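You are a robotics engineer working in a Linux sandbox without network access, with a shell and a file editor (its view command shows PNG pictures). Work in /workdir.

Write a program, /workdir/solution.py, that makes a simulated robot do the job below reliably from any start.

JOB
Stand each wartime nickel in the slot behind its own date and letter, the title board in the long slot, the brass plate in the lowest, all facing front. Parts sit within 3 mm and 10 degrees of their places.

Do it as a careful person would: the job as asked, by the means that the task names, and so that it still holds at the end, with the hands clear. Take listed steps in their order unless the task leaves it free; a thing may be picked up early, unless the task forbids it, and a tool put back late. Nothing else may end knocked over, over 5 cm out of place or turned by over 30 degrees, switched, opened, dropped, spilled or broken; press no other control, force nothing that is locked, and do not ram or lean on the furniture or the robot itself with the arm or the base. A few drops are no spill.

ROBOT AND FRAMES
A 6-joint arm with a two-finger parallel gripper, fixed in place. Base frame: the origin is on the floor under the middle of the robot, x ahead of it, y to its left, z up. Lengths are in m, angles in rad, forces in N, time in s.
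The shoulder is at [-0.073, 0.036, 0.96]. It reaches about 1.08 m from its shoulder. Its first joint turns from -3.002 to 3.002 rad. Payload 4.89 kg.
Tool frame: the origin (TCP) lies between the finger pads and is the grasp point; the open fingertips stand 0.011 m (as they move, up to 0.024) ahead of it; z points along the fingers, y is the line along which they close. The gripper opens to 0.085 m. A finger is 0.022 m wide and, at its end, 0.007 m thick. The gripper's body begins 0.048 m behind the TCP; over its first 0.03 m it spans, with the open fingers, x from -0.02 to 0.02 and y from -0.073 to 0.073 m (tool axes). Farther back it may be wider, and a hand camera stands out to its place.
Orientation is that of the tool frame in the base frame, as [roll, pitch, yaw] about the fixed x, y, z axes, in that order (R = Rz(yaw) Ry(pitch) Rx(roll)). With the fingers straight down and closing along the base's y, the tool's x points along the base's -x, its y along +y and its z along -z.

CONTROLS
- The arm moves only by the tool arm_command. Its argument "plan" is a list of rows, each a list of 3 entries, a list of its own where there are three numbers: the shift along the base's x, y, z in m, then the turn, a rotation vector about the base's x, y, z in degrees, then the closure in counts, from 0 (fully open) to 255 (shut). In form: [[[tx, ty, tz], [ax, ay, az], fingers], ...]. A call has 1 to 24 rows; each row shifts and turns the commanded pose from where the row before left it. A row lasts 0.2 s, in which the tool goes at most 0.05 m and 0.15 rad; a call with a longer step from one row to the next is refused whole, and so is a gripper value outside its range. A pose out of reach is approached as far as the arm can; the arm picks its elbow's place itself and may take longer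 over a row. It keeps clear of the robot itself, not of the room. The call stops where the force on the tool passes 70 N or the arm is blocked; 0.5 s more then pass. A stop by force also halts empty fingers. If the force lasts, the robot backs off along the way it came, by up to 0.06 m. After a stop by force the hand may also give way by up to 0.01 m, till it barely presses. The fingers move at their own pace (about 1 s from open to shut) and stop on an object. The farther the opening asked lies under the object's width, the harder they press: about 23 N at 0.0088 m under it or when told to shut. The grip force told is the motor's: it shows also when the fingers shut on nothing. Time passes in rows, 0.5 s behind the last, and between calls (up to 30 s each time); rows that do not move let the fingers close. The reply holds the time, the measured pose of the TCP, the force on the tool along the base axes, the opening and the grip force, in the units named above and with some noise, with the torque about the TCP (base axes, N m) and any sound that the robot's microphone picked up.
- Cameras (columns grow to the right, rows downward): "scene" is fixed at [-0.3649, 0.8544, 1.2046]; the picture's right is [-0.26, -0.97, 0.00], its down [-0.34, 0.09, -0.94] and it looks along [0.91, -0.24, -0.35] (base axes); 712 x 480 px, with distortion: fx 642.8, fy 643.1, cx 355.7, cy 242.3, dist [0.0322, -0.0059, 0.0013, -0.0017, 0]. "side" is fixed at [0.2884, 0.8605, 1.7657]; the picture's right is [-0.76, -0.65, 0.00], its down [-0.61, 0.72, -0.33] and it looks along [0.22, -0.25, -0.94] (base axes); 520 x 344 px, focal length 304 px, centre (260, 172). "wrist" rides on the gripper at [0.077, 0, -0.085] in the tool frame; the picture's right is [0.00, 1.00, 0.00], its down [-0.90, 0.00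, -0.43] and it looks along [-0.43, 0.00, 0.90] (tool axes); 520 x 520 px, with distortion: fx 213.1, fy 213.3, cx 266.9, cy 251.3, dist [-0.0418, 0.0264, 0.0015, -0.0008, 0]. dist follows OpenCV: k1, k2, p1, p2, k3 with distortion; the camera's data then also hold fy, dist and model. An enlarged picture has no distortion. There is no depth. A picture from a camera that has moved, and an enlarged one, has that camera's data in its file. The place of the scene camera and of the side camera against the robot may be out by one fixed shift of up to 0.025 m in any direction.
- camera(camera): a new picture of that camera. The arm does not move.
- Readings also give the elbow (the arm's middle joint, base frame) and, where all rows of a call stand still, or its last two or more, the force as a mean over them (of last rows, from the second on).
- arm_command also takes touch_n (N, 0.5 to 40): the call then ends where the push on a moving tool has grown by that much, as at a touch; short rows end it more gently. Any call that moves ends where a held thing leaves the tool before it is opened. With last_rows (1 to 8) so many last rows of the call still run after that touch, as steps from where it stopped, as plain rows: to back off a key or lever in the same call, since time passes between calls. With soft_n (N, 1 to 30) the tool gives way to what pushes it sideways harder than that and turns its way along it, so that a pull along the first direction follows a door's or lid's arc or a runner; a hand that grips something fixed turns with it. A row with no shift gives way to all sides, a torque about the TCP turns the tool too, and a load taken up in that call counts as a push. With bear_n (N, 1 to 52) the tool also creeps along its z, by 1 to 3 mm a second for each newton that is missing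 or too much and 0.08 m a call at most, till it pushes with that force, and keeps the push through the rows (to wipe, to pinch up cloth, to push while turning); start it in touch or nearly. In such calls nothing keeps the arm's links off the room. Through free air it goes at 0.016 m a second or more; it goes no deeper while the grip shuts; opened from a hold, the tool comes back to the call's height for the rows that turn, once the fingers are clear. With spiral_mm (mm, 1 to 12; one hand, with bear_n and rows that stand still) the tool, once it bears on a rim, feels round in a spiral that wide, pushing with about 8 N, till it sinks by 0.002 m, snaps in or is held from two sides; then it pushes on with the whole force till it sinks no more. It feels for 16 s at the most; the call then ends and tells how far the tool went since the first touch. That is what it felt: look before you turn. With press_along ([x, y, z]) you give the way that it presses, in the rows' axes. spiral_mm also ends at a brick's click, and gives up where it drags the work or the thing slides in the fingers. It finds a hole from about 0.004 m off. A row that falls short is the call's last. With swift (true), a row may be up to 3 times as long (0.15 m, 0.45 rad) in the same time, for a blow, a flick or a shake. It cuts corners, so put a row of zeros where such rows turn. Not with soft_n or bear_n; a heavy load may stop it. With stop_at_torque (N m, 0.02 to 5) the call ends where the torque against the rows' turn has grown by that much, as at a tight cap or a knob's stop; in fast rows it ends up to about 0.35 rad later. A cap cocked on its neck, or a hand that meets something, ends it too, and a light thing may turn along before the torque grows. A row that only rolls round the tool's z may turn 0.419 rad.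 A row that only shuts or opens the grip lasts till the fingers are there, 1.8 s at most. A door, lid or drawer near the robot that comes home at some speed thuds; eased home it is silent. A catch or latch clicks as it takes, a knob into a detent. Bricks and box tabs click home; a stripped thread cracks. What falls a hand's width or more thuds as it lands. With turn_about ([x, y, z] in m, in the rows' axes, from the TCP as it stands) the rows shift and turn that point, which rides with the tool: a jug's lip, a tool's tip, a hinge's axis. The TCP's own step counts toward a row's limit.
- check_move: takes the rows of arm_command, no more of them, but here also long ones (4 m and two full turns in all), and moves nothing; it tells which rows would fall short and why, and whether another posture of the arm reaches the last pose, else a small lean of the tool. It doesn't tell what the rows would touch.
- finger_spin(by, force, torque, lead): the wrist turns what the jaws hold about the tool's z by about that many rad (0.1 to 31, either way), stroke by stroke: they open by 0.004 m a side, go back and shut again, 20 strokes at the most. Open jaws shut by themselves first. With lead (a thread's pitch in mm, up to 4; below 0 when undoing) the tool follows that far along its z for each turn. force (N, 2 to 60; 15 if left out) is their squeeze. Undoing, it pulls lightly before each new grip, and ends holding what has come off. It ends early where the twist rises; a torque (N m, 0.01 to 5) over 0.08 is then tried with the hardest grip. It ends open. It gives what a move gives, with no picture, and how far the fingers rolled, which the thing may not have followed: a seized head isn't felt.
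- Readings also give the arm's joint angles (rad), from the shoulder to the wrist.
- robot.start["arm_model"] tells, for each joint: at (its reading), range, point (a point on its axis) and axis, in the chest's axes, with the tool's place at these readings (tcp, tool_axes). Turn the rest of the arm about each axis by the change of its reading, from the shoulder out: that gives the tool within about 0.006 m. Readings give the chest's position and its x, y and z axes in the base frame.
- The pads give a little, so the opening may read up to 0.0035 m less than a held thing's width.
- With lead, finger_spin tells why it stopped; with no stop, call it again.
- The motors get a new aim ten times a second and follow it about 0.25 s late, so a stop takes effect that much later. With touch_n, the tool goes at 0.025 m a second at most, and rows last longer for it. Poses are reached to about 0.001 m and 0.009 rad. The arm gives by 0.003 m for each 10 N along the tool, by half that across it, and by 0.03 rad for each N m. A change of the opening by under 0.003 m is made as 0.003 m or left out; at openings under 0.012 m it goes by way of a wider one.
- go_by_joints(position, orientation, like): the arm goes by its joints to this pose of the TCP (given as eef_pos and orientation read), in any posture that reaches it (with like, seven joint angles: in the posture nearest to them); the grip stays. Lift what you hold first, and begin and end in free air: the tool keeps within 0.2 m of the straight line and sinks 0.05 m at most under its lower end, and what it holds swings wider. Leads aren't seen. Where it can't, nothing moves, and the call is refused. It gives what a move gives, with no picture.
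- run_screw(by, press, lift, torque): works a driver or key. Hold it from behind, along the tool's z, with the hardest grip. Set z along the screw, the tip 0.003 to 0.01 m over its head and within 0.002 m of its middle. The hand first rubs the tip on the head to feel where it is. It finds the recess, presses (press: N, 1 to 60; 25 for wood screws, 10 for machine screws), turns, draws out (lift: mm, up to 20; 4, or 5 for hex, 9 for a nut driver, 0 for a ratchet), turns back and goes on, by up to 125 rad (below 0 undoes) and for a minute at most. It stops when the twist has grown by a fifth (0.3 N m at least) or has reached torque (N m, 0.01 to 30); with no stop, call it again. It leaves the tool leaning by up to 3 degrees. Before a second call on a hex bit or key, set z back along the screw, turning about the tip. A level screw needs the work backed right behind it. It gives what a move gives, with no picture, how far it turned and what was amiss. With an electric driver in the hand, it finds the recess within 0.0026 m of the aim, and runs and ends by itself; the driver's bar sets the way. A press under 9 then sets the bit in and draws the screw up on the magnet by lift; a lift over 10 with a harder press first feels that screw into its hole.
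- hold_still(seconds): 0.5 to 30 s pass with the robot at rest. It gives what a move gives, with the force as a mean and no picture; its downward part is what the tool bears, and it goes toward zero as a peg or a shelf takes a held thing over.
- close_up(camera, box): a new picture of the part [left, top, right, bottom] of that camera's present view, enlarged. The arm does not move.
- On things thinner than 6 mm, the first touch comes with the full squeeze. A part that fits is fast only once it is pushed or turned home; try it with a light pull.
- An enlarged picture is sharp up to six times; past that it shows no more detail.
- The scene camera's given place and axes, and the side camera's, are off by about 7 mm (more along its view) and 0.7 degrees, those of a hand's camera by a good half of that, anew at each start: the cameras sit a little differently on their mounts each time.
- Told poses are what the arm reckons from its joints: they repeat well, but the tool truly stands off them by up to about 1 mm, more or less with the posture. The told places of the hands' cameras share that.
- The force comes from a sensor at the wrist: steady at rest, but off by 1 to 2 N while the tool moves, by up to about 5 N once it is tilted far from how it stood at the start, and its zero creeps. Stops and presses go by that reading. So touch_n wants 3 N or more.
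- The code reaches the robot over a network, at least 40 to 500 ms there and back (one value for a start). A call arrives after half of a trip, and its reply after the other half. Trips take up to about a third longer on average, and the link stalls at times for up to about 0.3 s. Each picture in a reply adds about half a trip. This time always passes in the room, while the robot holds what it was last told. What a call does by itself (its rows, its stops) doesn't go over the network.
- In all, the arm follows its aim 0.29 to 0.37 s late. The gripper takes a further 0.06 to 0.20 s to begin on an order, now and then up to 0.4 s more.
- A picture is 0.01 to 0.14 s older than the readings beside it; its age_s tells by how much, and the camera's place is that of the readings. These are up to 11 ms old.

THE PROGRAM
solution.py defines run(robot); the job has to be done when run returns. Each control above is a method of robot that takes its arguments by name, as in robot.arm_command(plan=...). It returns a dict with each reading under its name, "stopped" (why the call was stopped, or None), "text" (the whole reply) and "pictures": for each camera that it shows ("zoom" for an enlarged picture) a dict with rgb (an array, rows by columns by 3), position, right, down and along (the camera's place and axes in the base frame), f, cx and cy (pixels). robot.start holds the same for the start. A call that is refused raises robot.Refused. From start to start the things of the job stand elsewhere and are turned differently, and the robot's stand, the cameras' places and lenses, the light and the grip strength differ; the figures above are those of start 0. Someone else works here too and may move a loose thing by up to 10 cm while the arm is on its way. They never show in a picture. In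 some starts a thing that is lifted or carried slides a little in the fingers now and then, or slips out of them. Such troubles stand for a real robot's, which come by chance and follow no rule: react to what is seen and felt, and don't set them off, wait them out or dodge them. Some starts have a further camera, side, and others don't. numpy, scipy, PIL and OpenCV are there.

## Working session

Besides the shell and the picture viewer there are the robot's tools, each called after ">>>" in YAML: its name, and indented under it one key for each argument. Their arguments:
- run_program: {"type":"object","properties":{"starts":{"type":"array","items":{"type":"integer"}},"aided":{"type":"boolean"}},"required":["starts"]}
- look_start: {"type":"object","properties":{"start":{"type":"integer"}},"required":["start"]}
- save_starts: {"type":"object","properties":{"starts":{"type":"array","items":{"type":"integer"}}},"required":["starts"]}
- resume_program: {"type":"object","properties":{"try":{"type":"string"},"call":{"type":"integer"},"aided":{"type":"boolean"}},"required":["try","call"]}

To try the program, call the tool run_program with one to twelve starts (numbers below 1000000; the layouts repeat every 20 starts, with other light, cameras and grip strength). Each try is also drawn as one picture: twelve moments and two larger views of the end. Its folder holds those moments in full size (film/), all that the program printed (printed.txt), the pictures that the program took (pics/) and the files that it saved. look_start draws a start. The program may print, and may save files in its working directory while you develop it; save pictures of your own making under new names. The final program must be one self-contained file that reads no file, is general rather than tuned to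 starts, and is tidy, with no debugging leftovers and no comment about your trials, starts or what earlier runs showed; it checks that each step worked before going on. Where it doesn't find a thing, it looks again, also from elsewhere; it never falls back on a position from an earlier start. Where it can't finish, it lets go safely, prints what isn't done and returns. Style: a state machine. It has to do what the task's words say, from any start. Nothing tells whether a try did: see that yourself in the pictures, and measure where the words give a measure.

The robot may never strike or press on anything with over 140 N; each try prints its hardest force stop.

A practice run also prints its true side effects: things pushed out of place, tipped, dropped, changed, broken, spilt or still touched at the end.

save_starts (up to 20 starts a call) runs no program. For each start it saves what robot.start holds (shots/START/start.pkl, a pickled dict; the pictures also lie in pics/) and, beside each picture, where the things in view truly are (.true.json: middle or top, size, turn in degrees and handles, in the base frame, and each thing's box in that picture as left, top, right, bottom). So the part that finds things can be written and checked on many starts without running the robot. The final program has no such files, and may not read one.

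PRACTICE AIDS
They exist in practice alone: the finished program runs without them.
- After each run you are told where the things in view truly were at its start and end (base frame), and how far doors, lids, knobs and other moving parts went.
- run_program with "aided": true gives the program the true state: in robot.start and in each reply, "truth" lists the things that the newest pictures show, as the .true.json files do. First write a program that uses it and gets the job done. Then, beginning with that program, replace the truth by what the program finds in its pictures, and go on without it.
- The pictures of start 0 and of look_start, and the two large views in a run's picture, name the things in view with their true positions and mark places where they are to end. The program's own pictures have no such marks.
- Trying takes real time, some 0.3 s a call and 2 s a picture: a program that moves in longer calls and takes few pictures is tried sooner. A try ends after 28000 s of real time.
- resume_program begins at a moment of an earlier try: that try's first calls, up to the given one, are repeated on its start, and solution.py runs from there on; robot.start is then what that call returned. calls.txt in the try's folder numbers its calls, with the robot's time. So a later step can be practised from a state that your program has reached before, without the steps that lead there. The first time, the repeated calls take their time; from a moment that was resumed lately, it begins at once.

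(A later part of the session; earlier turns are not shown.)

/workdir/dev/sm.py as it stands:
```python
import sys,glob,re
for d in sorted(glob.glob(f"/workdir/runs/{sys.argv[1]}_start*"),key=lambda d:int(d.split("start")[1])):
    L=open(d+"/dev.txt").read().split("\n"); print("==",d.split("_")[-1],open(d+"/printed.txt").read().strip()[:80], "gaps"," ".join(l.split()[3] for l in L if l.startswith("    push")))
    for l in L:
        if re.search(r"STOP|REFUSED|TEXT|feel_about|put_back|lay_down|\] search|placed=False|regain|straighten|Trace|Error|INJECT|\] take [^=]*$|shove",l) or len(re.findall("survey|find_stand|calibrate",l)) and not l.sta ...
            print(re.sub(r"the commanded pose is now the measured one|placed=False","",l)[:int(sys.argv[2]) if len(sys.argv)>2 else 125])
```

```bash
cd /workdir && ls && wc -l src/*.py && python3 dev/sm.py 018 160 | head -150
```

```text
build.py
dev
kin.py
m.png
m2.png
m3.png
m5.png
mont.py
o1.txt
o2.txt
old
ov.py
ov_scene.png
ov_side.png
ov_wrist.png
pics
runs
shots
solution.py
src
start0
  231 src/a_model.py
  253 src/b_vision.py
  209 src/b_vision2.py
  261 src/c_arm.py
  166 src/d_plan.py
  236 src/e_room.py
  562 src/f_job.py
   70 src/zz_dev.py
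 1988 total
== start60 Traceback (most recent call last):
  File "<frozen runpy>", line 203, in _run_mo gaps -0.2 -0.0 1.1 -0.4 -0.5 -0.6 -0.2 -1.2 -0.4 -0.5 -0.3 20.8 21.2 21.3 21.3 21.1 3.2
   TEXT 81 heard: thud
    INJECT drop 1945 S sight_slot [-203.2   -0.5  187.6]
    noted 1945 S  seen2 at[318.7 870.9 794. ] up0.01 err[ 1.2 -0.3  1. ] yaw-0.5 tilt1/0
[81-97 t219 c1.2] search 1945 S 
    INJECT drop title board insert [  0.1  75.5 213.6]
    noted title board  seen0 at[610.8 792.2 805.7] up-0.88 err[-0.2  0.1 -2. ] yaw-0.3 tilt79/80
[325-341 t775 c5.8] search title board 
[374-401 t910 c0.1] feel_about title board 
    noted title board  seen9 at[385.3 796.2 787.1] up0.99 err[ 1.7  0.1 -2.8] yaw-0.6 tilt97/97
[415-501 t1148 c24.3] search title board 
   TEXT 512 heard: thud
    INJECT drop brass plate insert [  0.2 -60.2 179.8]
[512-749 t1787 c56.5] search brass plate 
[749-982 t2375 c62.4] search brass plate 
[982-1237 t3011 c76.7] search brass plate 
[1237-1243 t3035 c2.1] shove title board to [415.  849.9 786.2]
    noted title board  seen10 at[400.2 842.5 780.4] up1.00 err[ 0.9 -0.4 -3.1] yaw-1.0 tilt90/90
[1243-1251 t3053 c2.5] search title board 
[1251-1257 t3077 c1.7] shove title board to [415.8 873.7 779.7]
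    noted title board  seen10 at[412.1 864.5 779. ] up0.99 err[ 0.9 -0.4 -2.9] yaw-0.1 tilt83/83
[1257-1266 t3099 c2.7] search title board 
[1266-1273 t3128 c2.1] shove title board to [436.8 920.5 778.5]
    noted title board  seen9 at[448.3 904.  773.9] up0.99 err[ 1.1 -0.3 -3.3] yaw-0.2 tilt85/85
[1273-1282 t3150 c2.5] search title board 
[1282-1289 t3181 c2.5] shove title board to [468.3 931.  773.8]
    noted title board  seen10 at[460.6 912.5 773.2] up0.99 err[ 1.2 -0.4 -2.3] yaw-0.2 tilt85/85
[1289-1299 t3208 c2.6] search title board 
Traceback (most recent call last):
  File "solution.py", line 1930, in shove
    if s.n > 1300 or _time.time() - _T0 > 2400: raise SystemError("dev budget spent")
SystemError: dev budget spent
== start61 All parts stand in their slots. gaps -1.0 -0.4 -0.6 -0.3 4.6 6.8 5.8 -0.5 -0.3 -0.4 -0.4 -0.3 7.1 7.2 7.3 7.1 7.3 -0.6
    INJECT drop title board insert [ -0.7  87.6 186.5]
[343-352 t709 c0.7] search title board 
   TEXT 363 heard: thud
    INJECT drop brass plate sight_slot [-107.1   28.8  212.3]
    noted brass plate  seen6 at[381.1 794.5 776.9] up0.98 err[-0.1 -1.9  0.1] yaw0.4 tilt102/100
[363-380 t771 c4.1] search brass plate 
[390-397 t820 c0.0] lay_down brass plate 
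    noted brass plate  seen4 at[631.7 367.4 779.8] up1.00 err[ 0.6 -0.8  0.2] yaw0.2 tilt93/90
[397-405 t836 c2.2] search brass plate 
[438-464 t958 c0.1] feel_about brass plate 
== start62 All parts stand in their slots. gaps 0.0 -1.1 -0.3 -0.1 -0.6 -0.1 -0.1 -0.3 0.3 -0.1 -0.0 -0.7 0.5 -0.2
   TEXT 35 heard: thud
    INJECT drop 1945 D sight_slot [-14.6  44.2 214.9]
    noted 1945 D  seen4 at[523.  665.3 826.2] up0.67 err[-0.3  0.   1.2] yaw0.2 tilt90/90
[35-43 t95 c2.8] search 1945 D 
    noted 1945 D  seen1 [ 0.  -0.  -1.6] [-0.  89.9 -0. ] err[1.6 0.4 0.8] yaw71.3 tilt90/90
    noted 1945 D  seen2 [-0.  -1.   0.4] [-0.2 90.1  0.4] err[ 0.1 -0.7  0.7] yaw-145.2 tilt90/90
   TEXT 383 heard: thud
    INJECT drop brass plate sight_slot [-70.3  55.5 224.6]
    noted brass plate  seen8 at[396.2 877.2 775.7] up0.99 err[-0.7  0.5  2. ] yaw-0.3 tilt86/86
[383-400 t858 c4.4] search brass plate 
[411-417 t910 c0.0] lay_down brass plate 
    noted brass plate  seen6 at[682.3 412.6 779.2] up1.00 err[-0.4 -0.1  1.3] yaw-0.6 tilt89/90
[417-425 t924 c2.2] search brass plate 
== start63 Not done: title board gaps 0.5 7.4 7.2 7.9 7.3 7.4 -1.4 1.0 0.4 0.7 1.0 0.5 0.2 0.6 0.8 0.3 -1.0
   TEXT 30 heard: thud
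    INJECT drop 1945 D sight_slot [ 62.  -75.7 197.8]
    noted 1945 D  seen0 at[562.7 749.9 763. ] up-1.00 err[ 0.9  0.1 -1. ] yaw0.2 tilt87/90
[30-47 t104 c4.5] search 1945 D 
    noted 1945 D  seen0 at[562.8 749.9 763.1] up-1.00 err[ 0.8  0.1 -0.9] yaw-0.0 tilt87/90
[77-85 t191 c1.9] search 1945 D 
[99-105 t242 c0.0] lay_down 1945 D 
    noted 1945 D  seen0 at[357.9 724.9 779.7] up-1.00 err[ 0.1 -0.3 -0. ] yaw0.6 tilt86/90
[105-114 t262 c1.9] search 1945 D 
[152-174 t400 c0.2] feel_about 1945 D 
   TEXT 440 heard: thud
    INJECT drop title board sight_slot [-22.6 218.7 212.6]
    noted title board  seen0 at[794.3 420.1 779.7] up-0.99 err[-0.4 -0.2 -1.1] yaw0.2 tilt83/84
[440-448 t1000 c2.4] search title board 
   TEXT 466 heard: thud
    INJECT drop brass plate sight_slot [  34.9 -175.7  194. ]
    noted brass plate  seen0 at[497.4 794.1 769.6] up-0.98 err[ 0.5 -0.4 -0.1] yaw0.5 tilt84/83
[466-475 t1056 c2.2] search brass plate 
[485-492 t1108 c0.0] lay_down brass plate 
    noted brass plate  seen0 at[762.7 345.8 779.1] up-1.00 err[-0.8  0.2 -0.3] yaw0.2 tilt86/90
[492-501 t1132 c2.4] search brass plate 
[512-519 t1180 c0.0] lay_down brass plate 
    noted brass plate  seen2 at[383.3 744.8 781.3] up-0.01 err[ 0.3  0.6 -0.7] yaw0.4 tilt1/0
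[519-529 t1201 c2.4] search brass plate 
[554-560 t1276 c1.3] shove title board to [743.8 456.9 779.1]
    noted title board  seen0 at[749.7 454.4 779.7] up-1.00 err[-1.1 -0.3 -1. ] yaw0.3 tilt89/90
[560-570 t1301 c2.5] search title board 
[570-576 t1323 c0.4] shove title board to [729.9 429.1 779.3]
    noted title board  seen0 at[734.7 429.2 779.4] up-1.00 err[-0.9 -0.6 -0.8] yaw0.7 tilt89/90
[576-585 t1344 c2.3] search title board 
[585-592 t1368 c1.0] shove title board to [713.2 444.3 779.6]
    noted title board  seen0 at[717.  439.9 779.5] up-1.00 err[-0.5 -0.5 -0.8] yaw0.7 tilt89/90
[592-600 t1383 c2.3] search title board 
[600-606 t1404 c0.4] shove title board to [710.1 442.9 779.3]
    noted title board  seen0 at[713.7 441.3 779.5] up-1.00 err[-1.  -0.5 -0.9] yaw0.1 tilt89/90
[606-616 t1425 c2.5] search title board 
[616-622 t1446 c0.4] shove title board to [708.2 445.2 779.3]
    noted title board  seen0 at[711.3 441.8 779.4] up-1.00 err[-1.  -0.7 -0.3] yaw0.6 tilt89/90
[622-630 t1461 c2.4] search title board 
[630-637 t1485 c0.4] shove title board to [692.7 413.7 778.5]
    noted title board  seen0 at[695.6 418.7 779.5] up-1.00 err[-0.7 -0.5 -0.4] yaw0.1 tilt89/90
[637-645 t1499 c2.4] search title board 
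[645-652 t1525 c2.1] shove title board to [677.  391.1 779.6]
    noted title board  seen0 at[680.7 396.4 775.7] up-0.97 err[-0.5 -0.3 -0.1] yaw-0.2 tilt103/103
[652-660 t1539 c2.3] search title board 
[660-666 t1564 c1.8] shove title board to [606.8 446.8 775.8]
    noted title board  seen0 at[600.3 395.9 763.2] up-0.97 err[-0.8 -0.8 -0.7] yaw-0.1 tilt100/99
[666-675 t1580 c2.2] search title board 
== start64 Not done: title board gaps -0.4 -0.4 -0.6 -0.3 2.2 -0.2 -0.3 4.0 -0.0 -0.4 3.7 2.5 8.3 8.5 24.8 6.8 -0.2 -0.9 -0.2 0.5 1.0
    INJECT drop title board insert [ -0.5  80.  211.2]
    noted title board  seen0 at[567.8 718.4 816.9] up-0.80 err[-0.6  0.9 -1.5] yaw0.3 tilt68/69
[326-334 t690 c2.6] search title board 
    noted title board  seen0 at[567.6 718.5 816.5] up-0.80 err[-0.9  0.5 -1.4] yaw0.1 tilt68/69
[358-367 t767 c3.4] search title board 
[397-406 t864 c0.0] feel_about title board 
   STOP 483 search stopped in row 4: the held thing left the tool;  [588.3 609.1 920.2] [1.3, 0.0, 0.2]
   STOP 548 search stopped in row 18: the force on the tool passed its limit at 70 N (the readings are from after the stop); the  [613.8 777.5 930.6] [-0.2, -3.
   STOP 552 search stopped in row 2: the force on the tool passed its limit at 70 N (the readings are from after the stop); the c [693.1 718.7 915.2] [-1.6, -0.
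   TEXT 554 heard: thud
    noted title board  seen0 at[1017.9  398.4  778.5] up-0.99 err[499.4   5.4  28.3] yaw-54.5 tilt96/87
[423-571 t1230 c39.9] search title board 
[571-578 t1261 c1.8] shove title board to [1063.7  354.2  779.5]
    noted title board  seen0 at[1054.5  360.   773.7] up-0.92 err[535.3 127.5  59.1] yaw-47.6 tilt109/87
[578-615 t1346 c9.3] search title board 
[615-622 t1374 c0.1] shove title board to [1081.5  340.3  773.6]
    noted title board  seen0 at[1068.4  351.1  771.6] up-0.93 err[565.7  63.5  18.7] yaw-53.5 tilt109/87
[622-630 t1388 c2.3] search title board 
[630-636 t1409 c0.1] shove title board to [1093.4  327.7  771.3]
    noted title board  seen0 at[1085.2  333.6  769.7] up-0.88 err[568.  167.5  45.6] yaw-46.7 tilt113/87
[636-681 t1512 c11.0] search title board 
[681-687 t1533 c0.1] shove title board to [1111.5  314.5  770.2]
    noted title board  seen0 at[1101.1  323.4  766.9] up-0.86 err[597.3 131.1  33.5] yaw-48.3 tilt118/87
[687-695 t1545 c2.1] search title board 
[695-695 t1545 c0.0] shove title board to [1101.1  323.4  766.9]
    noted title board  seen0 at[1099.9  323.3  768.6] up-0.87 err[594.6 138.   37.3] yaw-48.2 tilt115/87
[695-704 t1562 c2.1] search title board 
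[704-704 t1562 c0.0] shove title board to [1099.9  323.3  768.6]
    noted title board  seen0 at[1100.4  322.7  768.8] up-0.89 err[598.4 123.1  41.2] yaw-48.7 tilt114/87
[704-713 t1579 c2.0] search title board 
[713-713 t1579 c0.0] shove title board to [1100.4  322.7  768.8]
    noted title board  seen0 at[1103.4  324.8  764.2] up-0.87 err[602.6 110.4  25.5] yaw-49.9 tilt116/87
[713-721 t1592 c2.1] search title board 
    noted 1942 S  seen1 at[478.7 644.5 805.9] up0.14 err[0.8 1.5 0.1] yaw-0.4 tilt8/7
    noted 1942 S  seen1 at[479.2 644.9 805.1] up0.14 err[ 0.9  2.3 -0.6] yaw-0.4 tilt8/7
    noted 1942 S  seen2 at[478.8 644.4 806.4] up0.14 err[0.9 1.5 0.6] yaw-0.5 tilt8/7
    noted 1943 P  seen1 at[527.9 606.1 780.1] up0.39 err[ 0.6 18.6 -6.1] yaw-0.3 tilt23/90
    noted 1943 S  seen1 at[462.7 716.3 828.4] up-0.27 err[ 1.   1.2 -0.9] yaw-0.5 tilt16/16
    noted 1944 P  seen1 at[511.7 675.6 832.8] up0.05 err[ 2.3 -1.5  6.7] yaw-0.7 tilt3/7
    noted 1944 S  seen1 at[598.  588.5 833.2] up0.05 err[-1.9 -2.8  7. ] yaw0.2 tilt3/7
    noted 1944 S  seen1 at[600.8 587.7 828.7] up0.13 err[ 0.8 -1.4  2.5] yaw0.1 tilt7/7
    noted 1944 S  seen2 at[601.9 588.6 826.6] up0.13 err[0.9 0.3 0.6] yaw-0.4 tilt8/7Traceback (most recent call last):
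  File "/workdir/dev/sm.py", line 6, in <module>
    print(re.sub(r"the commanded pose is now the measured one|placed=False","",l)[:int(sys.argv[2]) if len(sys.argv)>2 else 125])
    ~~~~~^^^^^^^^^^^^^^^^^^^^^^^^^^^^^^^^^^^^^^^^^^^^^^^^^^^^^^^^^^^^^^^^^^^^^^^^^^^^^^^^^^^^^^^^^^^^^^^^^^^^^^^^^^^^^^^^^^^^^^^^
BrokenPipeError: [Errno 32] Broken pipe
```

```bash
cd /workdir && cat src/f_job.py
```

```text
# ---------------------------------------------------------------- the job

MOST_STATES = 900
MOST_ATTEMPTS = 16
MOST_SEARCHES = 3
TOUCH = 5
STAND_OUTLINE = corners([0.26, 0.14, 0.04]) + [0, -0.012, 0.05]
AROUND = np.array([[-0.14, 0, 0.21], [-0.04, 0.11, 0.23], [0.06, 0, 0.23], [-0.04, -0.11, 0.23]])
# Shifts in mm along and across a slot at which to feel for it.
FEELS_BY_FACES = [(0, 0), (2.5, 0), (-2.5, 0), (5, 0), (-5, 0), (0, 1.8), (0, -1.8), (7.5, 0),
                  (-7.5, 0)]
FEELS_BY_EDGES = [(0, 0), (0, 2), (0, -2), (2, 0), (-2, 0), (0, 4), (0, -4), (0, 6)]


class Job:
    """The state machine. Each state is a method that returns the next one, or None at the end."""

    def __init__(self, robot):
        self.robot = robot
        self.arm = Arm(robot)
        self.eye = Eye(self.arm)
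        self.room = Room(self.arm.base[2] - 0.2)
        self.planners = {kind: Planner(self.arm, kind, grasps_of(kind)) for kind in KINDS}
        self.chance = np.random.default_rng(0)
        self.part = None        # the part being dealt with
        self.fresh = None       # the part that has just been sighted
        self.grasp = None
        self.in_hand = None     # the held part's frame in the tool's
        self.source = None      # the tool's pose on taking it
        self.target = None      # the frame at which it is to be set down
        self.leads = [(0, 0)]   # how far the slots have led the tool aside, in the stand's axes
        self.misses = 0
        self.scans = 0
        self.inspected = False

    def run(self):
        state = self.find_stand
        for _ in range(MOST_STATES):
            state = self.step(state)
            if state is None:
                return
        if self.in_hand is not None:
            self.step(self.put_back)
        self.finish()

    def step(self, state):
        try:
            return state()
        except Slipped:
            return self.lose
        except self.robot.Refused:
            return self.regain

    # ------------------------------------------------------------ moving and looking

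    def headroom(self, tools):
        """How far the tool must rise for the arm and its load to clear all that stands."""
        boxes = self.room.fixtures() + self.room.others()
        tops = [carry(frame, corners(size))[:, 2].max() for frame, size in boxes]
        points = hand_points(0.05)
        if self.in_hand is not None:
            points = np.vstack([points, carry(self.in_hand, corners(self.part.kind.size))])
        lowest = min(carry(tools, points)[..., 2].min(),
                     self.arm.links(tools)[..., 2].min() - LINK_RADIUS)
        return max(max(self.room.table + 0.1, *tops) + 18 * MM - lowest, 0)

    def aloft(self, tool):
        return shifted(tool, UP * self.headroom(tool))

    def cross_to(self, goal, rest=2):
        """Goes up and across until the tool is over the goal, clear of all that stands."""
        start, over = self.aloft(self.arm.aim), self.aloft(goal)
        extra = UP * self.headroom(np.array(self.arm.path(start, over, 0.05)))
        route = [shifted(start, extra)] * 2 if distance(start, self.arm.aim) > 3 * MM else []
        return self.arm.move(*route, shifted(over, extra), over, rest=rest)

    def come_down_on(self, goal):
        """Goes over the goal and down to it, feeling its way. Tells whether it got there."""
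        if not self.cross_to(goal):
            return False
        self.arm.tare()
        return self.arm.move(self.aloft(goal), goal, step=0.012, touch=TOUCH)

    def view_from(self, place, points, like=None):
        self.cross_to(self.eye.vantage(place, points, self.arm.aim if like is None else like))
        return self.eye.look(points)

    def view_of_face(self, frame, kind, also=(), side=0.0):
        """A view of a part that stands at the frame, and of some more points."""
        outline = np.vstack([carry(frame, corners(kind.size + [0.03, 0.02, 0.01])), *also])
        offset = (turn(UP * side) @ frame)[:3, 1] * -0.115 + UP * 0.185
        return self.view_from(frame[:3, 3] + offset * (1.35 if kind is TITLE else 1), outline)

    def scan_views(self):
        """Wide views of the table, first of where the stand was or the fixed camera looks."""
        scene, stand = self.robot.start["pictures"]["scene"], self.room.stand
        aim = scene["position"] + scene["along"] * 1.15 if stand is None else stand[:3, 3]
        for side in np.array([0, 30, -30, 60, -60, 90, -90]) + self.chance.normal(0, 4, 7):
            angle = np.clip(bearing(aim - self.arm.base) + side * DEG, -2.6, 2.6)
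            spot = self.arm.base * [1, 1, 0] + heading(angle) * 0.74 + UP * self.room.table
            area = carry(upright(spot, angle), corners([0.42, 0.5, 0]))
            yield self.view_from(spot - 0.1 * heading(angle) + 0.42 * UP, area,
                                 tool_pose(spot, angle + math.pi))

    def resight_stand(self, toward=(0, 0, 0), like=None):
        """Looks at the stand from its front, or else for it. Gives the view, or None."""
        for retry in range(3):
            stand = self.room.stand
            place = np.array(toward) * [0.5, 0.2, 0] + [0, -0.04, 0.3 + 0.03 * retry]
            view = self.view_from(carry(stand, place), carry(stand, STAND_OUTLINE), like)
            if self.room.note_stand(view, True):
                if distance(stand, self.room.stand) < 15 * MM:
                    return view
            elif not any(self.room.note_stand(wide, True) for wide in self.scan_views()):
                break
            like = None
        return None

    # ------------------------------------------------------------ finding things

    def find_stand(self):
        self.scans += 1
        for view in self.scan_views() if self.scans <= MOST_SEARCHES else []:
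            for rise in (0, 0.035, -0.035):
                found = self.room.spot_stand(view, self.room.table + rise, LOOSE)
                if found:
                    self.room.stand = found[0]
                    return self.calibrate
        return self.find_stand if self.scans < MOST_SEARCHES else self.finish

    def calibrate(self):
        """Fits the camera's mount and the stand's frame to views from several sides."""
        room, groups = self.room, []
        stances = ((0, -28), (-80, 0), (-140, 10), (0, 12), (80, -20), (140, 0))
        for yaw, tilt in stances * 2:
            middle = carry(room.stand, LABELS.mean(axis=0))
            tool = tool_pose(middle, bearing(self.arm.base - middle) + yaw * DEG)
            tool = tool @ turn([0, tilt * DEG, 0]) @ pose(-CAMERA[:3, 3] + [0.035, 0, -0.25])
            self.cross_to(self.arm.drawn_in(tool, 10 * MM))
            view = self.eye.look(carry(room.stand, STAND_OUTLINE))
            found = (track([view], room.stand, room.labels, LOOSE, 10 * MM, 8)
                     or room.spot_stand(view, room.stand[2, 3], LOOSE))
            if found:
                groups.append(found[1])
                if self.fit_mount(sum(groups, []), found[0]) > 0.9:
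                    groups = groups[-1:]
                    self.fit_mount(groups[0], found[0])
            if len(groups) == len(stances):
                break
        if len(groups) < 3:
            return self.find_stand
        views = [group[0].view for group in groups]
        scores = sum(np.array([date_scores(view, room.stand, label) for label in room.labels])
                     for view in views)
        dates = [DATES[k] for k in linear_sum_assignment(-scores)[1]]
        room.labels = [label_print(k, date) for k, date in enumerate(dates)]
        for label, date in zip(LABELS, dates):
            room.named[date].mouth = label + LABEL_TO_SLOT
        self.fit_mount(sight_all(views, room.stand, room.labels, 2 * MM), room.stand)
        room.table = room.stand[2, 3]
        return self.survey

    def fit_mount(self, sightings, prior):
        """Sets the mount and the stand's frame; gives the worst view's error in pixels."""
        views = {s.view for s in sightings}
        spread = np.r_[[5 * MM] * 3, [0.6 * DEG] * 3, LOOSE]

        def misfit(change):
            for view in views:
                view.set_mount(change[:6] * spread[:6])
            frame = nudged(prior, change[6:] * spread[6:])
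            return np.concatenate([s.misfit(frame) / 0.3 for s in sightings] + [change])
        change = least_squares(misfit, np.zeros(12), loss="soft_l1", f_scale=2.0).x
        misfit(change)
        self.eye.mount = change[:6] * spread[:6]
        self.room.stand = nudged(prior, change[6:] * spread[6:])
        return max(np.median([np.abs(s.misfit(self.room.stand)).mean()
                              for s in sightings if s.view is view]) for view in views)

    def survey_spots(self):
        """Frames to look at from the front: beside the stand, and around the parts found there."""
        room, seen = self.room, []
        middle = bearing(room.stand[:3, 3] - self.arm.base)
        foot = self.arm.base * [1, 1, 0] + UP * (room.table + 0.04)

        def novelty(frame):
            return min([1 / (1 + distance(frame, room.stand))] + [distance(frame, s) for s in seen])
        for radius, side in ((0.77, 25), (0.84, 38), (0.66, 32), (0.84, 14), (0.74, 55)):
            for angle in middle + (np.array([side, -side]) + self.chance.normal(0, 1.5, 2)) * DEG:
                yield upright(foot + heading(angle) * radius, angle - math.pi / 2)
            for _ in range(2):
                found = [p.pose for p in room.parts if p.pose is not None and not p.moved]
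                if found:
                    seen.append(max(found, key=novelty))
                    yield seen[-1]

    def survey(self):
        """Looks over the trays until each part that has not been handled yet is found."""
        def missing():
            return [part for part in self.room.parts if part.pose is None and not part.moved]
        for spot in self.survey_spots():
            if not missing():
                break
            outward = self.arm.outward(spot[:3, 3])
            like = tool_pose(spot[:3, 3], bearing(-outward), np.cross(outward, UP) * 0.5)
            area = carry(spot, corners([0.32, 0.27, 0]))
            self.room.note_standing(self.view_from(carry(spot, [0, -0.23, 0.26]), area, like))
        for part in missing():
            part.searches += 1
        return self.choose

    def search(self):
        """Looks for a part where it may have come to lie, from several sides."""
        part, room = self.part, self.room
        part.mislay()
        part.searches += 1
        for spot in room.landing_spots(part, self.chance.uniform(0, math.tau)):
            found = self.locate(part, spot)
            if found and np.linalg.norm((found[0][:3, 3] - spot)[:2]) > 0.07:
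                found = self.locate(part, np.array([*found[0][:2, 3], spot[2]]))
            if found:
                self.fresh = room.note_part(part, *found)
                break
        return self.choose

    def locate(self, part, spot):
        """The part's frame near that spot and the views that show its lettering; or None."""
        axes = upright(spot, bearing(spot - self.arm.base))
        area = carry(axes, corners([0.2, 0.2, 0.04]) * (1.35 if part.kind is TITLE else 1))
        places = carry(axes, AROUND + self.chance.normal(0, 8 * MM, AROUND.shape))
        views = [self.view_from(place, area) for place in places]
        found = self.room.by_lettering(views, part) or self.room.by_outline(views, part, spot)
        if found and not found[1] and abs(found[0][2, 1]) < 0.5:
            return orient(views + [self.view_of_face(found[0], part.kind)], part, found[0])
        return found

    # ------------------------------------------------------------ choosing

    def plan(self, part, frame, last=False):
        """The next move for a part at that frame, or in hand, as (cost, grasp, target).

        With last, it is planned as though all the other parts were placed.
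        """
        room, planner = self.room, self.planners[part.kind]
        others = room.others(part, seated=last)
        obstacles = room.fixtures() + others
        if self.in_hand is not None:
            take = np.where([grasp is self.grasp for grasp in planner.grasps], 0, np.inf)
        else:
            take = planner.stance(frame, obstacles, True,
                                  [grasp not in part.barred for grasp in planner.grasps])
        targets = [room.seat_of(part)]
        cost, grasp, first = planner.first_move(take, targets, obstacles)
        if cost > REGRASP_COST + 7:
            targets += room.stopovers(part, others, self.arm.base)
            cost, grasp, first = planner.first_move(take, targets, obstacles)
        return cost, grasp, targets[first]

    def urgency(self, part, cost):
        """How much harder the part would be to place later on. Front rows go first."""
        if part.berth is not None:
            return math.inf
        return min(self.plan(part, part.pose, last=True)[0], 50) - cost - 10 * part.mouth[1]

    def choose(self):
        room = self.room
        todo = [part for part in room.parts if not part.placed
                and part.attempts < MOST_ATTEMPTS and part.searches < MOST_SEARCHES]
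        if not todo:
            return self.finish if self.inspected else self.inspect
        for self.part in todo:
            if self.part.pose is None:
                return self.survey if self.part.last is None else self.search
            if self.part.leans and self.part.attempts < MOST_ATTEMPTS / 2:
                return self.straighten
        free = [p for p in todo if not room.covered(p, room.seat_of(p), room.others(p))]
        clear = [p for p in free if not room.covered(p, p.pose, room.others(p))]
        for group, kind in itertools.product((clear, free), KINDS):
            costs = {p: self.plan(p, p.pose)[0] for p in group if p.kind is kind}
            ready = [part for part, cost in costs.items() if cost < math.inf]
            if ready:
                self.part = max(ready, key=lambda p: len(ready) > 1 and self.urgency(p, costs[p]))
                return self.sight_part
        self.part = min(todo, key=lambda part: part.attempts)
        self.part.attempts += 2
        self.part.barred.clear()
        return self.shove if self.part.moved and self.part.berth is None else self.search

    # ------------------------------------------------------------ one part

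    def sight_part(self):
        part, room = self.part, self.room
        if part is self.fresh:
            return self.take
        if part.moved:
            return self.search if part.berth is None else self.verify
        for side in (0, 30 * DEG):
            if room.note_resting(self.view_of_face(part.rest, part.kind, side=side), part):
                return self.take
        part.attempts += 1
        for other in room.parts:
            if not other.moved:
                other.mislay()
        return self.survey

    def close_on(self, frame):
        """Shuts the fingers round the part at that frame. Tells whether it is held."""
        arm, grasp = self.arm, self.grasp
        entry, *onward = grasp.ways_in(frame)
        before = entry @ pose([0, 0, -self.part.kind.overlap - 8 * MM])
        tip = [0, 0, fingertip(grasp.width)]
        self.fresh, self.inspected = None, False
        arm.set_opening(grasp.wide)
        if not self.come_down_on(before):
            return False
        arm.settle(before, tip)
        if arm.move(shifted(arm.aim, (entry - before)[:3, 3]), step=4 * MM, rest=1, touch=TOUCH):
            arm.settle(entry, tip)
        if distance(arm.tool, entry) < 2.5 * MM:
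            if onward:
                trim = (arm.aim - entry)[:3, 3]
                arm.move(*(shifted(tool, trim) for tool in onward), step=2 * MM)
            if arm.grip(grasp.width):
                self.source, self.in_hand = arm.tool, inverse(grasp.tool)
                self.in_hand[[0, 2], 3] = (inverse(arm.tool) @ frame)[[0, 2], 3]
                return True
        arm.open(grasp.wide)
        arm.move(arm.aim @ inverse(entry) @ before, step=0.01)
        return False

    def take(self):
        part = self.part
        part.attempts += 1
        cost, self.grasp, _ = self.plan(part, part.pose)
        if cost == math.inf:
            self.fresh = None
            return self.choose
        if not self.close_on(self.planners[part.kind].leant(part.pose, self.grasp)):
            part.barred.append(self.grasp)
            return self.sight_part
        part.mislay()
        part.moved, self.misses = True, 0
        return self.lift

    def straighten(self):
        """Pinches the top of a part that leans in its slot, which sets it upright."""
        part, room = self.part, self.room
        part.attempts += 3
        part.leans = False
        planner = Planner(self.arm, part.kind, pinches_of(part.kind))
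        self.target = room.seat_of(part)
        costs = planner.stance(self.target, room.fixtures() + room.others(part), True)
        self.grasp = planner.grasps[costs.argmin()]
        if costs.min() < math.inf and self.close_on(planner.leant(self.target, self.grasp)):
            return self.release
        return self.choose

    def lift(self):
        self.arm.move(shifted(self.arm.aim, UP * (self.part.kind.rest_height + 5 * MM)),
                      step=6 * MM, rest=0)
        return self.sight_slot

    def sight_slot(self):
        """Sights the stand with the part in hand, and settles on the slot to put it in."""
        cost, _, self.target = self.plan(self.part, None)
        if cost < math.inf and self.room.in_stand(self.target):
            stand = self.room.stand
            if not self.resight_stand(carry(inverse(stand), self.target[:3, 3]), self.goal()):
                return self.put_back
            self.target = self.room.stand @ inverse(stand) @ self.target
            if distance(stand, self.room.stand) > 3 * MM:
                cost, _, self.target = self.plan(self.part, None)
        if cost == math.inf:
            return self.put_back
        return self.insert if self.room.in_stand(self.target) else self.lay_down

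    def goal(self, along=0, across=0):
        """The tool's pose with the part at its target, shifted along and across the slot."""
        frame = self.planners[self.part.kind].leant(self.target, self.grasp)
        shift = np.median(self.leads, axis=0) + [along * MM, across * MM]
        return shifted(frame @ inverse(self.in_hand), self.room.stand[:3, :2] @ shift)

    def push(self, goal, force, soft=True):
        """Lowers the part on the goal and presses. Gives by how much it stays too high."""
        arm, depth = self.arm, self.part.kind.slot_depth
        middle = carry(goal, self.in_hand[:3, 3])
        foot = carry(inverse(goal), middle - UP * self.part.kind.height(self.target) / 2)
        arm.settle(shifted(goal, UP * (arm.aim - goal)[2, 3]), foot)
        arm.move(shifted(arm.aim, UP * ((goal - arm.aim)[2, 3] + depth + 3 * MM)),
                 step=3 * MM, rest=0, touch=TOUCH)
        arm.press(force, soft)
        return (arm.tool - goal)[2, 3]

    def draw_out(self, goal, height):
        """Lifts the part until it is that high over the goal, and goes there."""
        over = shifted(goal, UP * height)
        risen = shifted(self.arm.aim, UP * (over - self.arm.aim)[2, 3])
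        self.arm.move(risen, risen, over, step=6 * MM)

    def note_lead(self):
        """Remembers how far aside of its goal the slot has taken the tool."""
        led = (self.arm.tool - self.goal())[:3, 3] @ self.room.stand[:3, :2]
        self.leads.append(np.median(self.leads, axis=0) + led)

    def insert(self):
        """A part that has slid down in the fingers is in the slot although the tool stays high."""
        depth, goal = self.part.kind.slot_depth, self.goal()
        arrived = self.come_down_on(shifted(goal, UP * (depth + HOVER)))
        gap = self.push(goal, self.grasp.force) if arrived else (self.arm.tool - goal)[2, 3]
        if abs(gap) < 1.5 * MM:
            self.note_lead()
        if -4 * MM < gap < (6 if self.part.kind is HOLDER else 3) * MM:
            return self.release
        self.misses += 1
        self.draw_out(goal, max(gap, 0) + depth + 8 * MM)
        if self.misses == 1:
            return self.sight_slot
        return self.feel_about if 0 < gap < depth + 2 * HOVER else self.put_back

    def feel_about(self):
        """Sets a part straight on the wood before the slot, then finds the slot by touch."""
        depth, force = self.part.kind.slot_depth, self.grasp.force
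        self.draw_out(self.goal(0, -7), (self.arm.aim - self.goal())[2, 3])
        rim = self.push(self.goal(0, -7), 1.6 * force, soft=False)
        if rim < 0.32 * depth:
            return self.release
        for feel in FEELS_BY_FACES if self.grasp.by_faces else FEELS_BY_EDGES:
            self.draw_out(self.goal(*feel), rim + 8 * MM)
            if rim - self.push(self.goal(*feel), force) > 0.68 * depth:
                self.note_lead()
                return self.release
        self.draw_out(self.goal(), rim + 8 * MM)
        return self.put_back

    def let_go(self):
        """Eases off slowly, lest the stand should rock; then opens and draws back."""
        arm = self.arm
        arm.move(arm.tool, step=1.2 * MM, rest=1)
        self.in_hand = None
        arm.open(self.grasp.narrow)
        arm.move(arm.aim @ pose([0, 0, -self.part.kind.overlap - 8 * MM]), step=0.012, rest=0)

    def release(self):
        self.part.pose, self.part.berth = self.target, inverse(self.room.stand) @ self.target
        self.part.barred.clear()
        self.let_go()
        return self.verify

    def set_down(self, goal, height):
        if self.come_down_on(shifted(goal, UP * height)):
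            self.arm.press(4)
        self.part.last = self.arm.tool @ self.in_hand
        self.let_go()
        return self.search

    def lay_down(self):
        """Leaves the held part on a tray, to be taken anew."""
        self.part.barred.clear()
        return self.set_down(self.goal(), 4 * MM)

    def put_back(self):
        """Sets the held part down where it was taken from."""
        self.part.barred.append(self.grasp)
        self.part.attempts += 2
        return self.set_down(self.source, self.part.kind.rest_height + HOVER)

    def verify(self):
        """Checks that the part stands down in the slot, and which way round."""
        part, room, views = self.part, self.room, []
        for side in (0, 60 * DEG, -60 * DEG):
            labels = carry(room.stand, LABELS)
            nearest = labels[np.argsort(np.linalg.norm(labels - part.pose[:3, 3], axis=1))[:4]]
            also = (nearest[:, None] + corners([0.05, 0.05, 0])).reshape(-1, 3)
            views.append(self.view_of_face(part.pose, part.kind, also, side))
            stand_seen = room.note_stand(views[-1], False)
            if room.note_slotted(views, part) and (part.placed or len(views) > 1):
                self.fresh = part
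                return self.choose
            if not stand_seen:
                self.resight_stand()
        part.mislay()
        return self.choose

    # ------------------------------------------------------------ troubles and the end

    def lose(self):
        """The part has slipped out: it is to be looked for under the hand."""
        self.part.mislay()
        self.part.read = False
        self.part.last, self.in_hand = self.arm.tool @ self.in_hand, None
        return self.choose

    def ways_to_shove(self, part):
        """The pushes along a part's own axes, as (cost, tool's pose, shift).

        None ends much nearer the robot than the stand is, for there the table ends.
        """
        start, obstacles = part.pose, self.room.fixtures() + self.room.others(part)
        nearest = min(self.arm.radius(self.room.stand), self.arm.radius(start) - 0.03)
        for axis, sign in itertools.product((0, 2), (-1, 1)):
            along = sign * start[:3, axis]
            if abs(along[2]) > 0.8:
                continue
            way, edge = heading(bearing(along)), start[:3, 3] - along * part.kind.size[axis] / 2
            planner = Planner(self.arm, part.kind,
                              pushes_of(start, edge, way, self.arm.outward(edge)))
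            costs = planner.stance(start, obstacles, True)
            for travel in np.linspace(0.2, 1, 5) * min(2 * part.kind.size[0], 0.14):
                frame = shifted(start, way * travel)
                costs = np.maximum(costs, planner.stance(frame, obstacles, True))
                if costs.min() == math.inf or self.arm.radius(frame) < nearest:
                    break
                body = carry(shifted(frame, UP * 2 * MM), lattice(0.9 * part.kind.size, 13))
                blocked = clearances(body, obstacles) < -1.5 * MM
                cost = math.inf if blocked else self.plan(part, frame)[0] + 20 * travel
                guess = self.chance.uniform(0, 15) + 200 * self.arm.radius(frame) - 100 * travel
                yield min(cost, guess), start @ planner.tools[costs.argmin()], way * travel
                if blocked:
                    break

    def shove(self):
        """Pushes a fallen part that no grasp fits toward a place where one does."""
        arm, part = self.arm, self.part
        cost, tool, shift = min(self.ways_to_shove(part), key=lambda option: option[0],
                                default=(math.inf, None, None))
        arm.set_opening(0)
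        if cost < math.inf and self.come_down_on(shifted(tool, UP * 8 * MM)):
            arm.move(shifted(tool, -UP * 7 * MM), step=1.5 * MM, rest=0, touch=TOUCH)
            behind = shifted(tool, UP * ((arm.tool - tool)[2, 3] + 2 * MM))
            arm.move(behind)
            arm.move(shifted(behind, shift * (1 + 6 * MM / np.linalg.norm(shift))), step=5 * MM,
                     touch=1.5 * TOUCH)
            part.pose = shifted(part.pose, (arm.tool - behind)[:3, 3])
            arm.move(shifted(arm.aim, -shift * 5 * MM / np.linalg.norm(shift)))
        return self.search

    def regain(self):
        """After a refused call: takes new readings and goes on from where the arm is."""
        self.arm.read(self.robot.hold_still(seconds=0.5))
        self.arm.aim = self.arm.tool
        if self.in_hand is not None:
            return self.put_back
        return self.choose if self.room.parts[0].mouth is not None else self.find_stand

    def inspect(self):
        """Checks once more that all the placed parts still stand as they should."""
        self.inspected = True
        view = self.resight_stand([0, -0.5, 0])
        for self.part in [part for part in self.room.parts if part.placed]:
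            if not (view and self.room.note_slotted([view], self.part) and self.part.placed):
                self.verify()
        return self.choose

    def finish(self):
        self.arm.move(shifted(self.aloft(self.arm.aim), UP * 0.03))
        missing = [part.name for part in self.room.parts if not part.placed]
        print("Not done: " + ", ".join(missing) if missing else "All parts stand in their slots.")


def run(robot):
    Job(robot).run()
```

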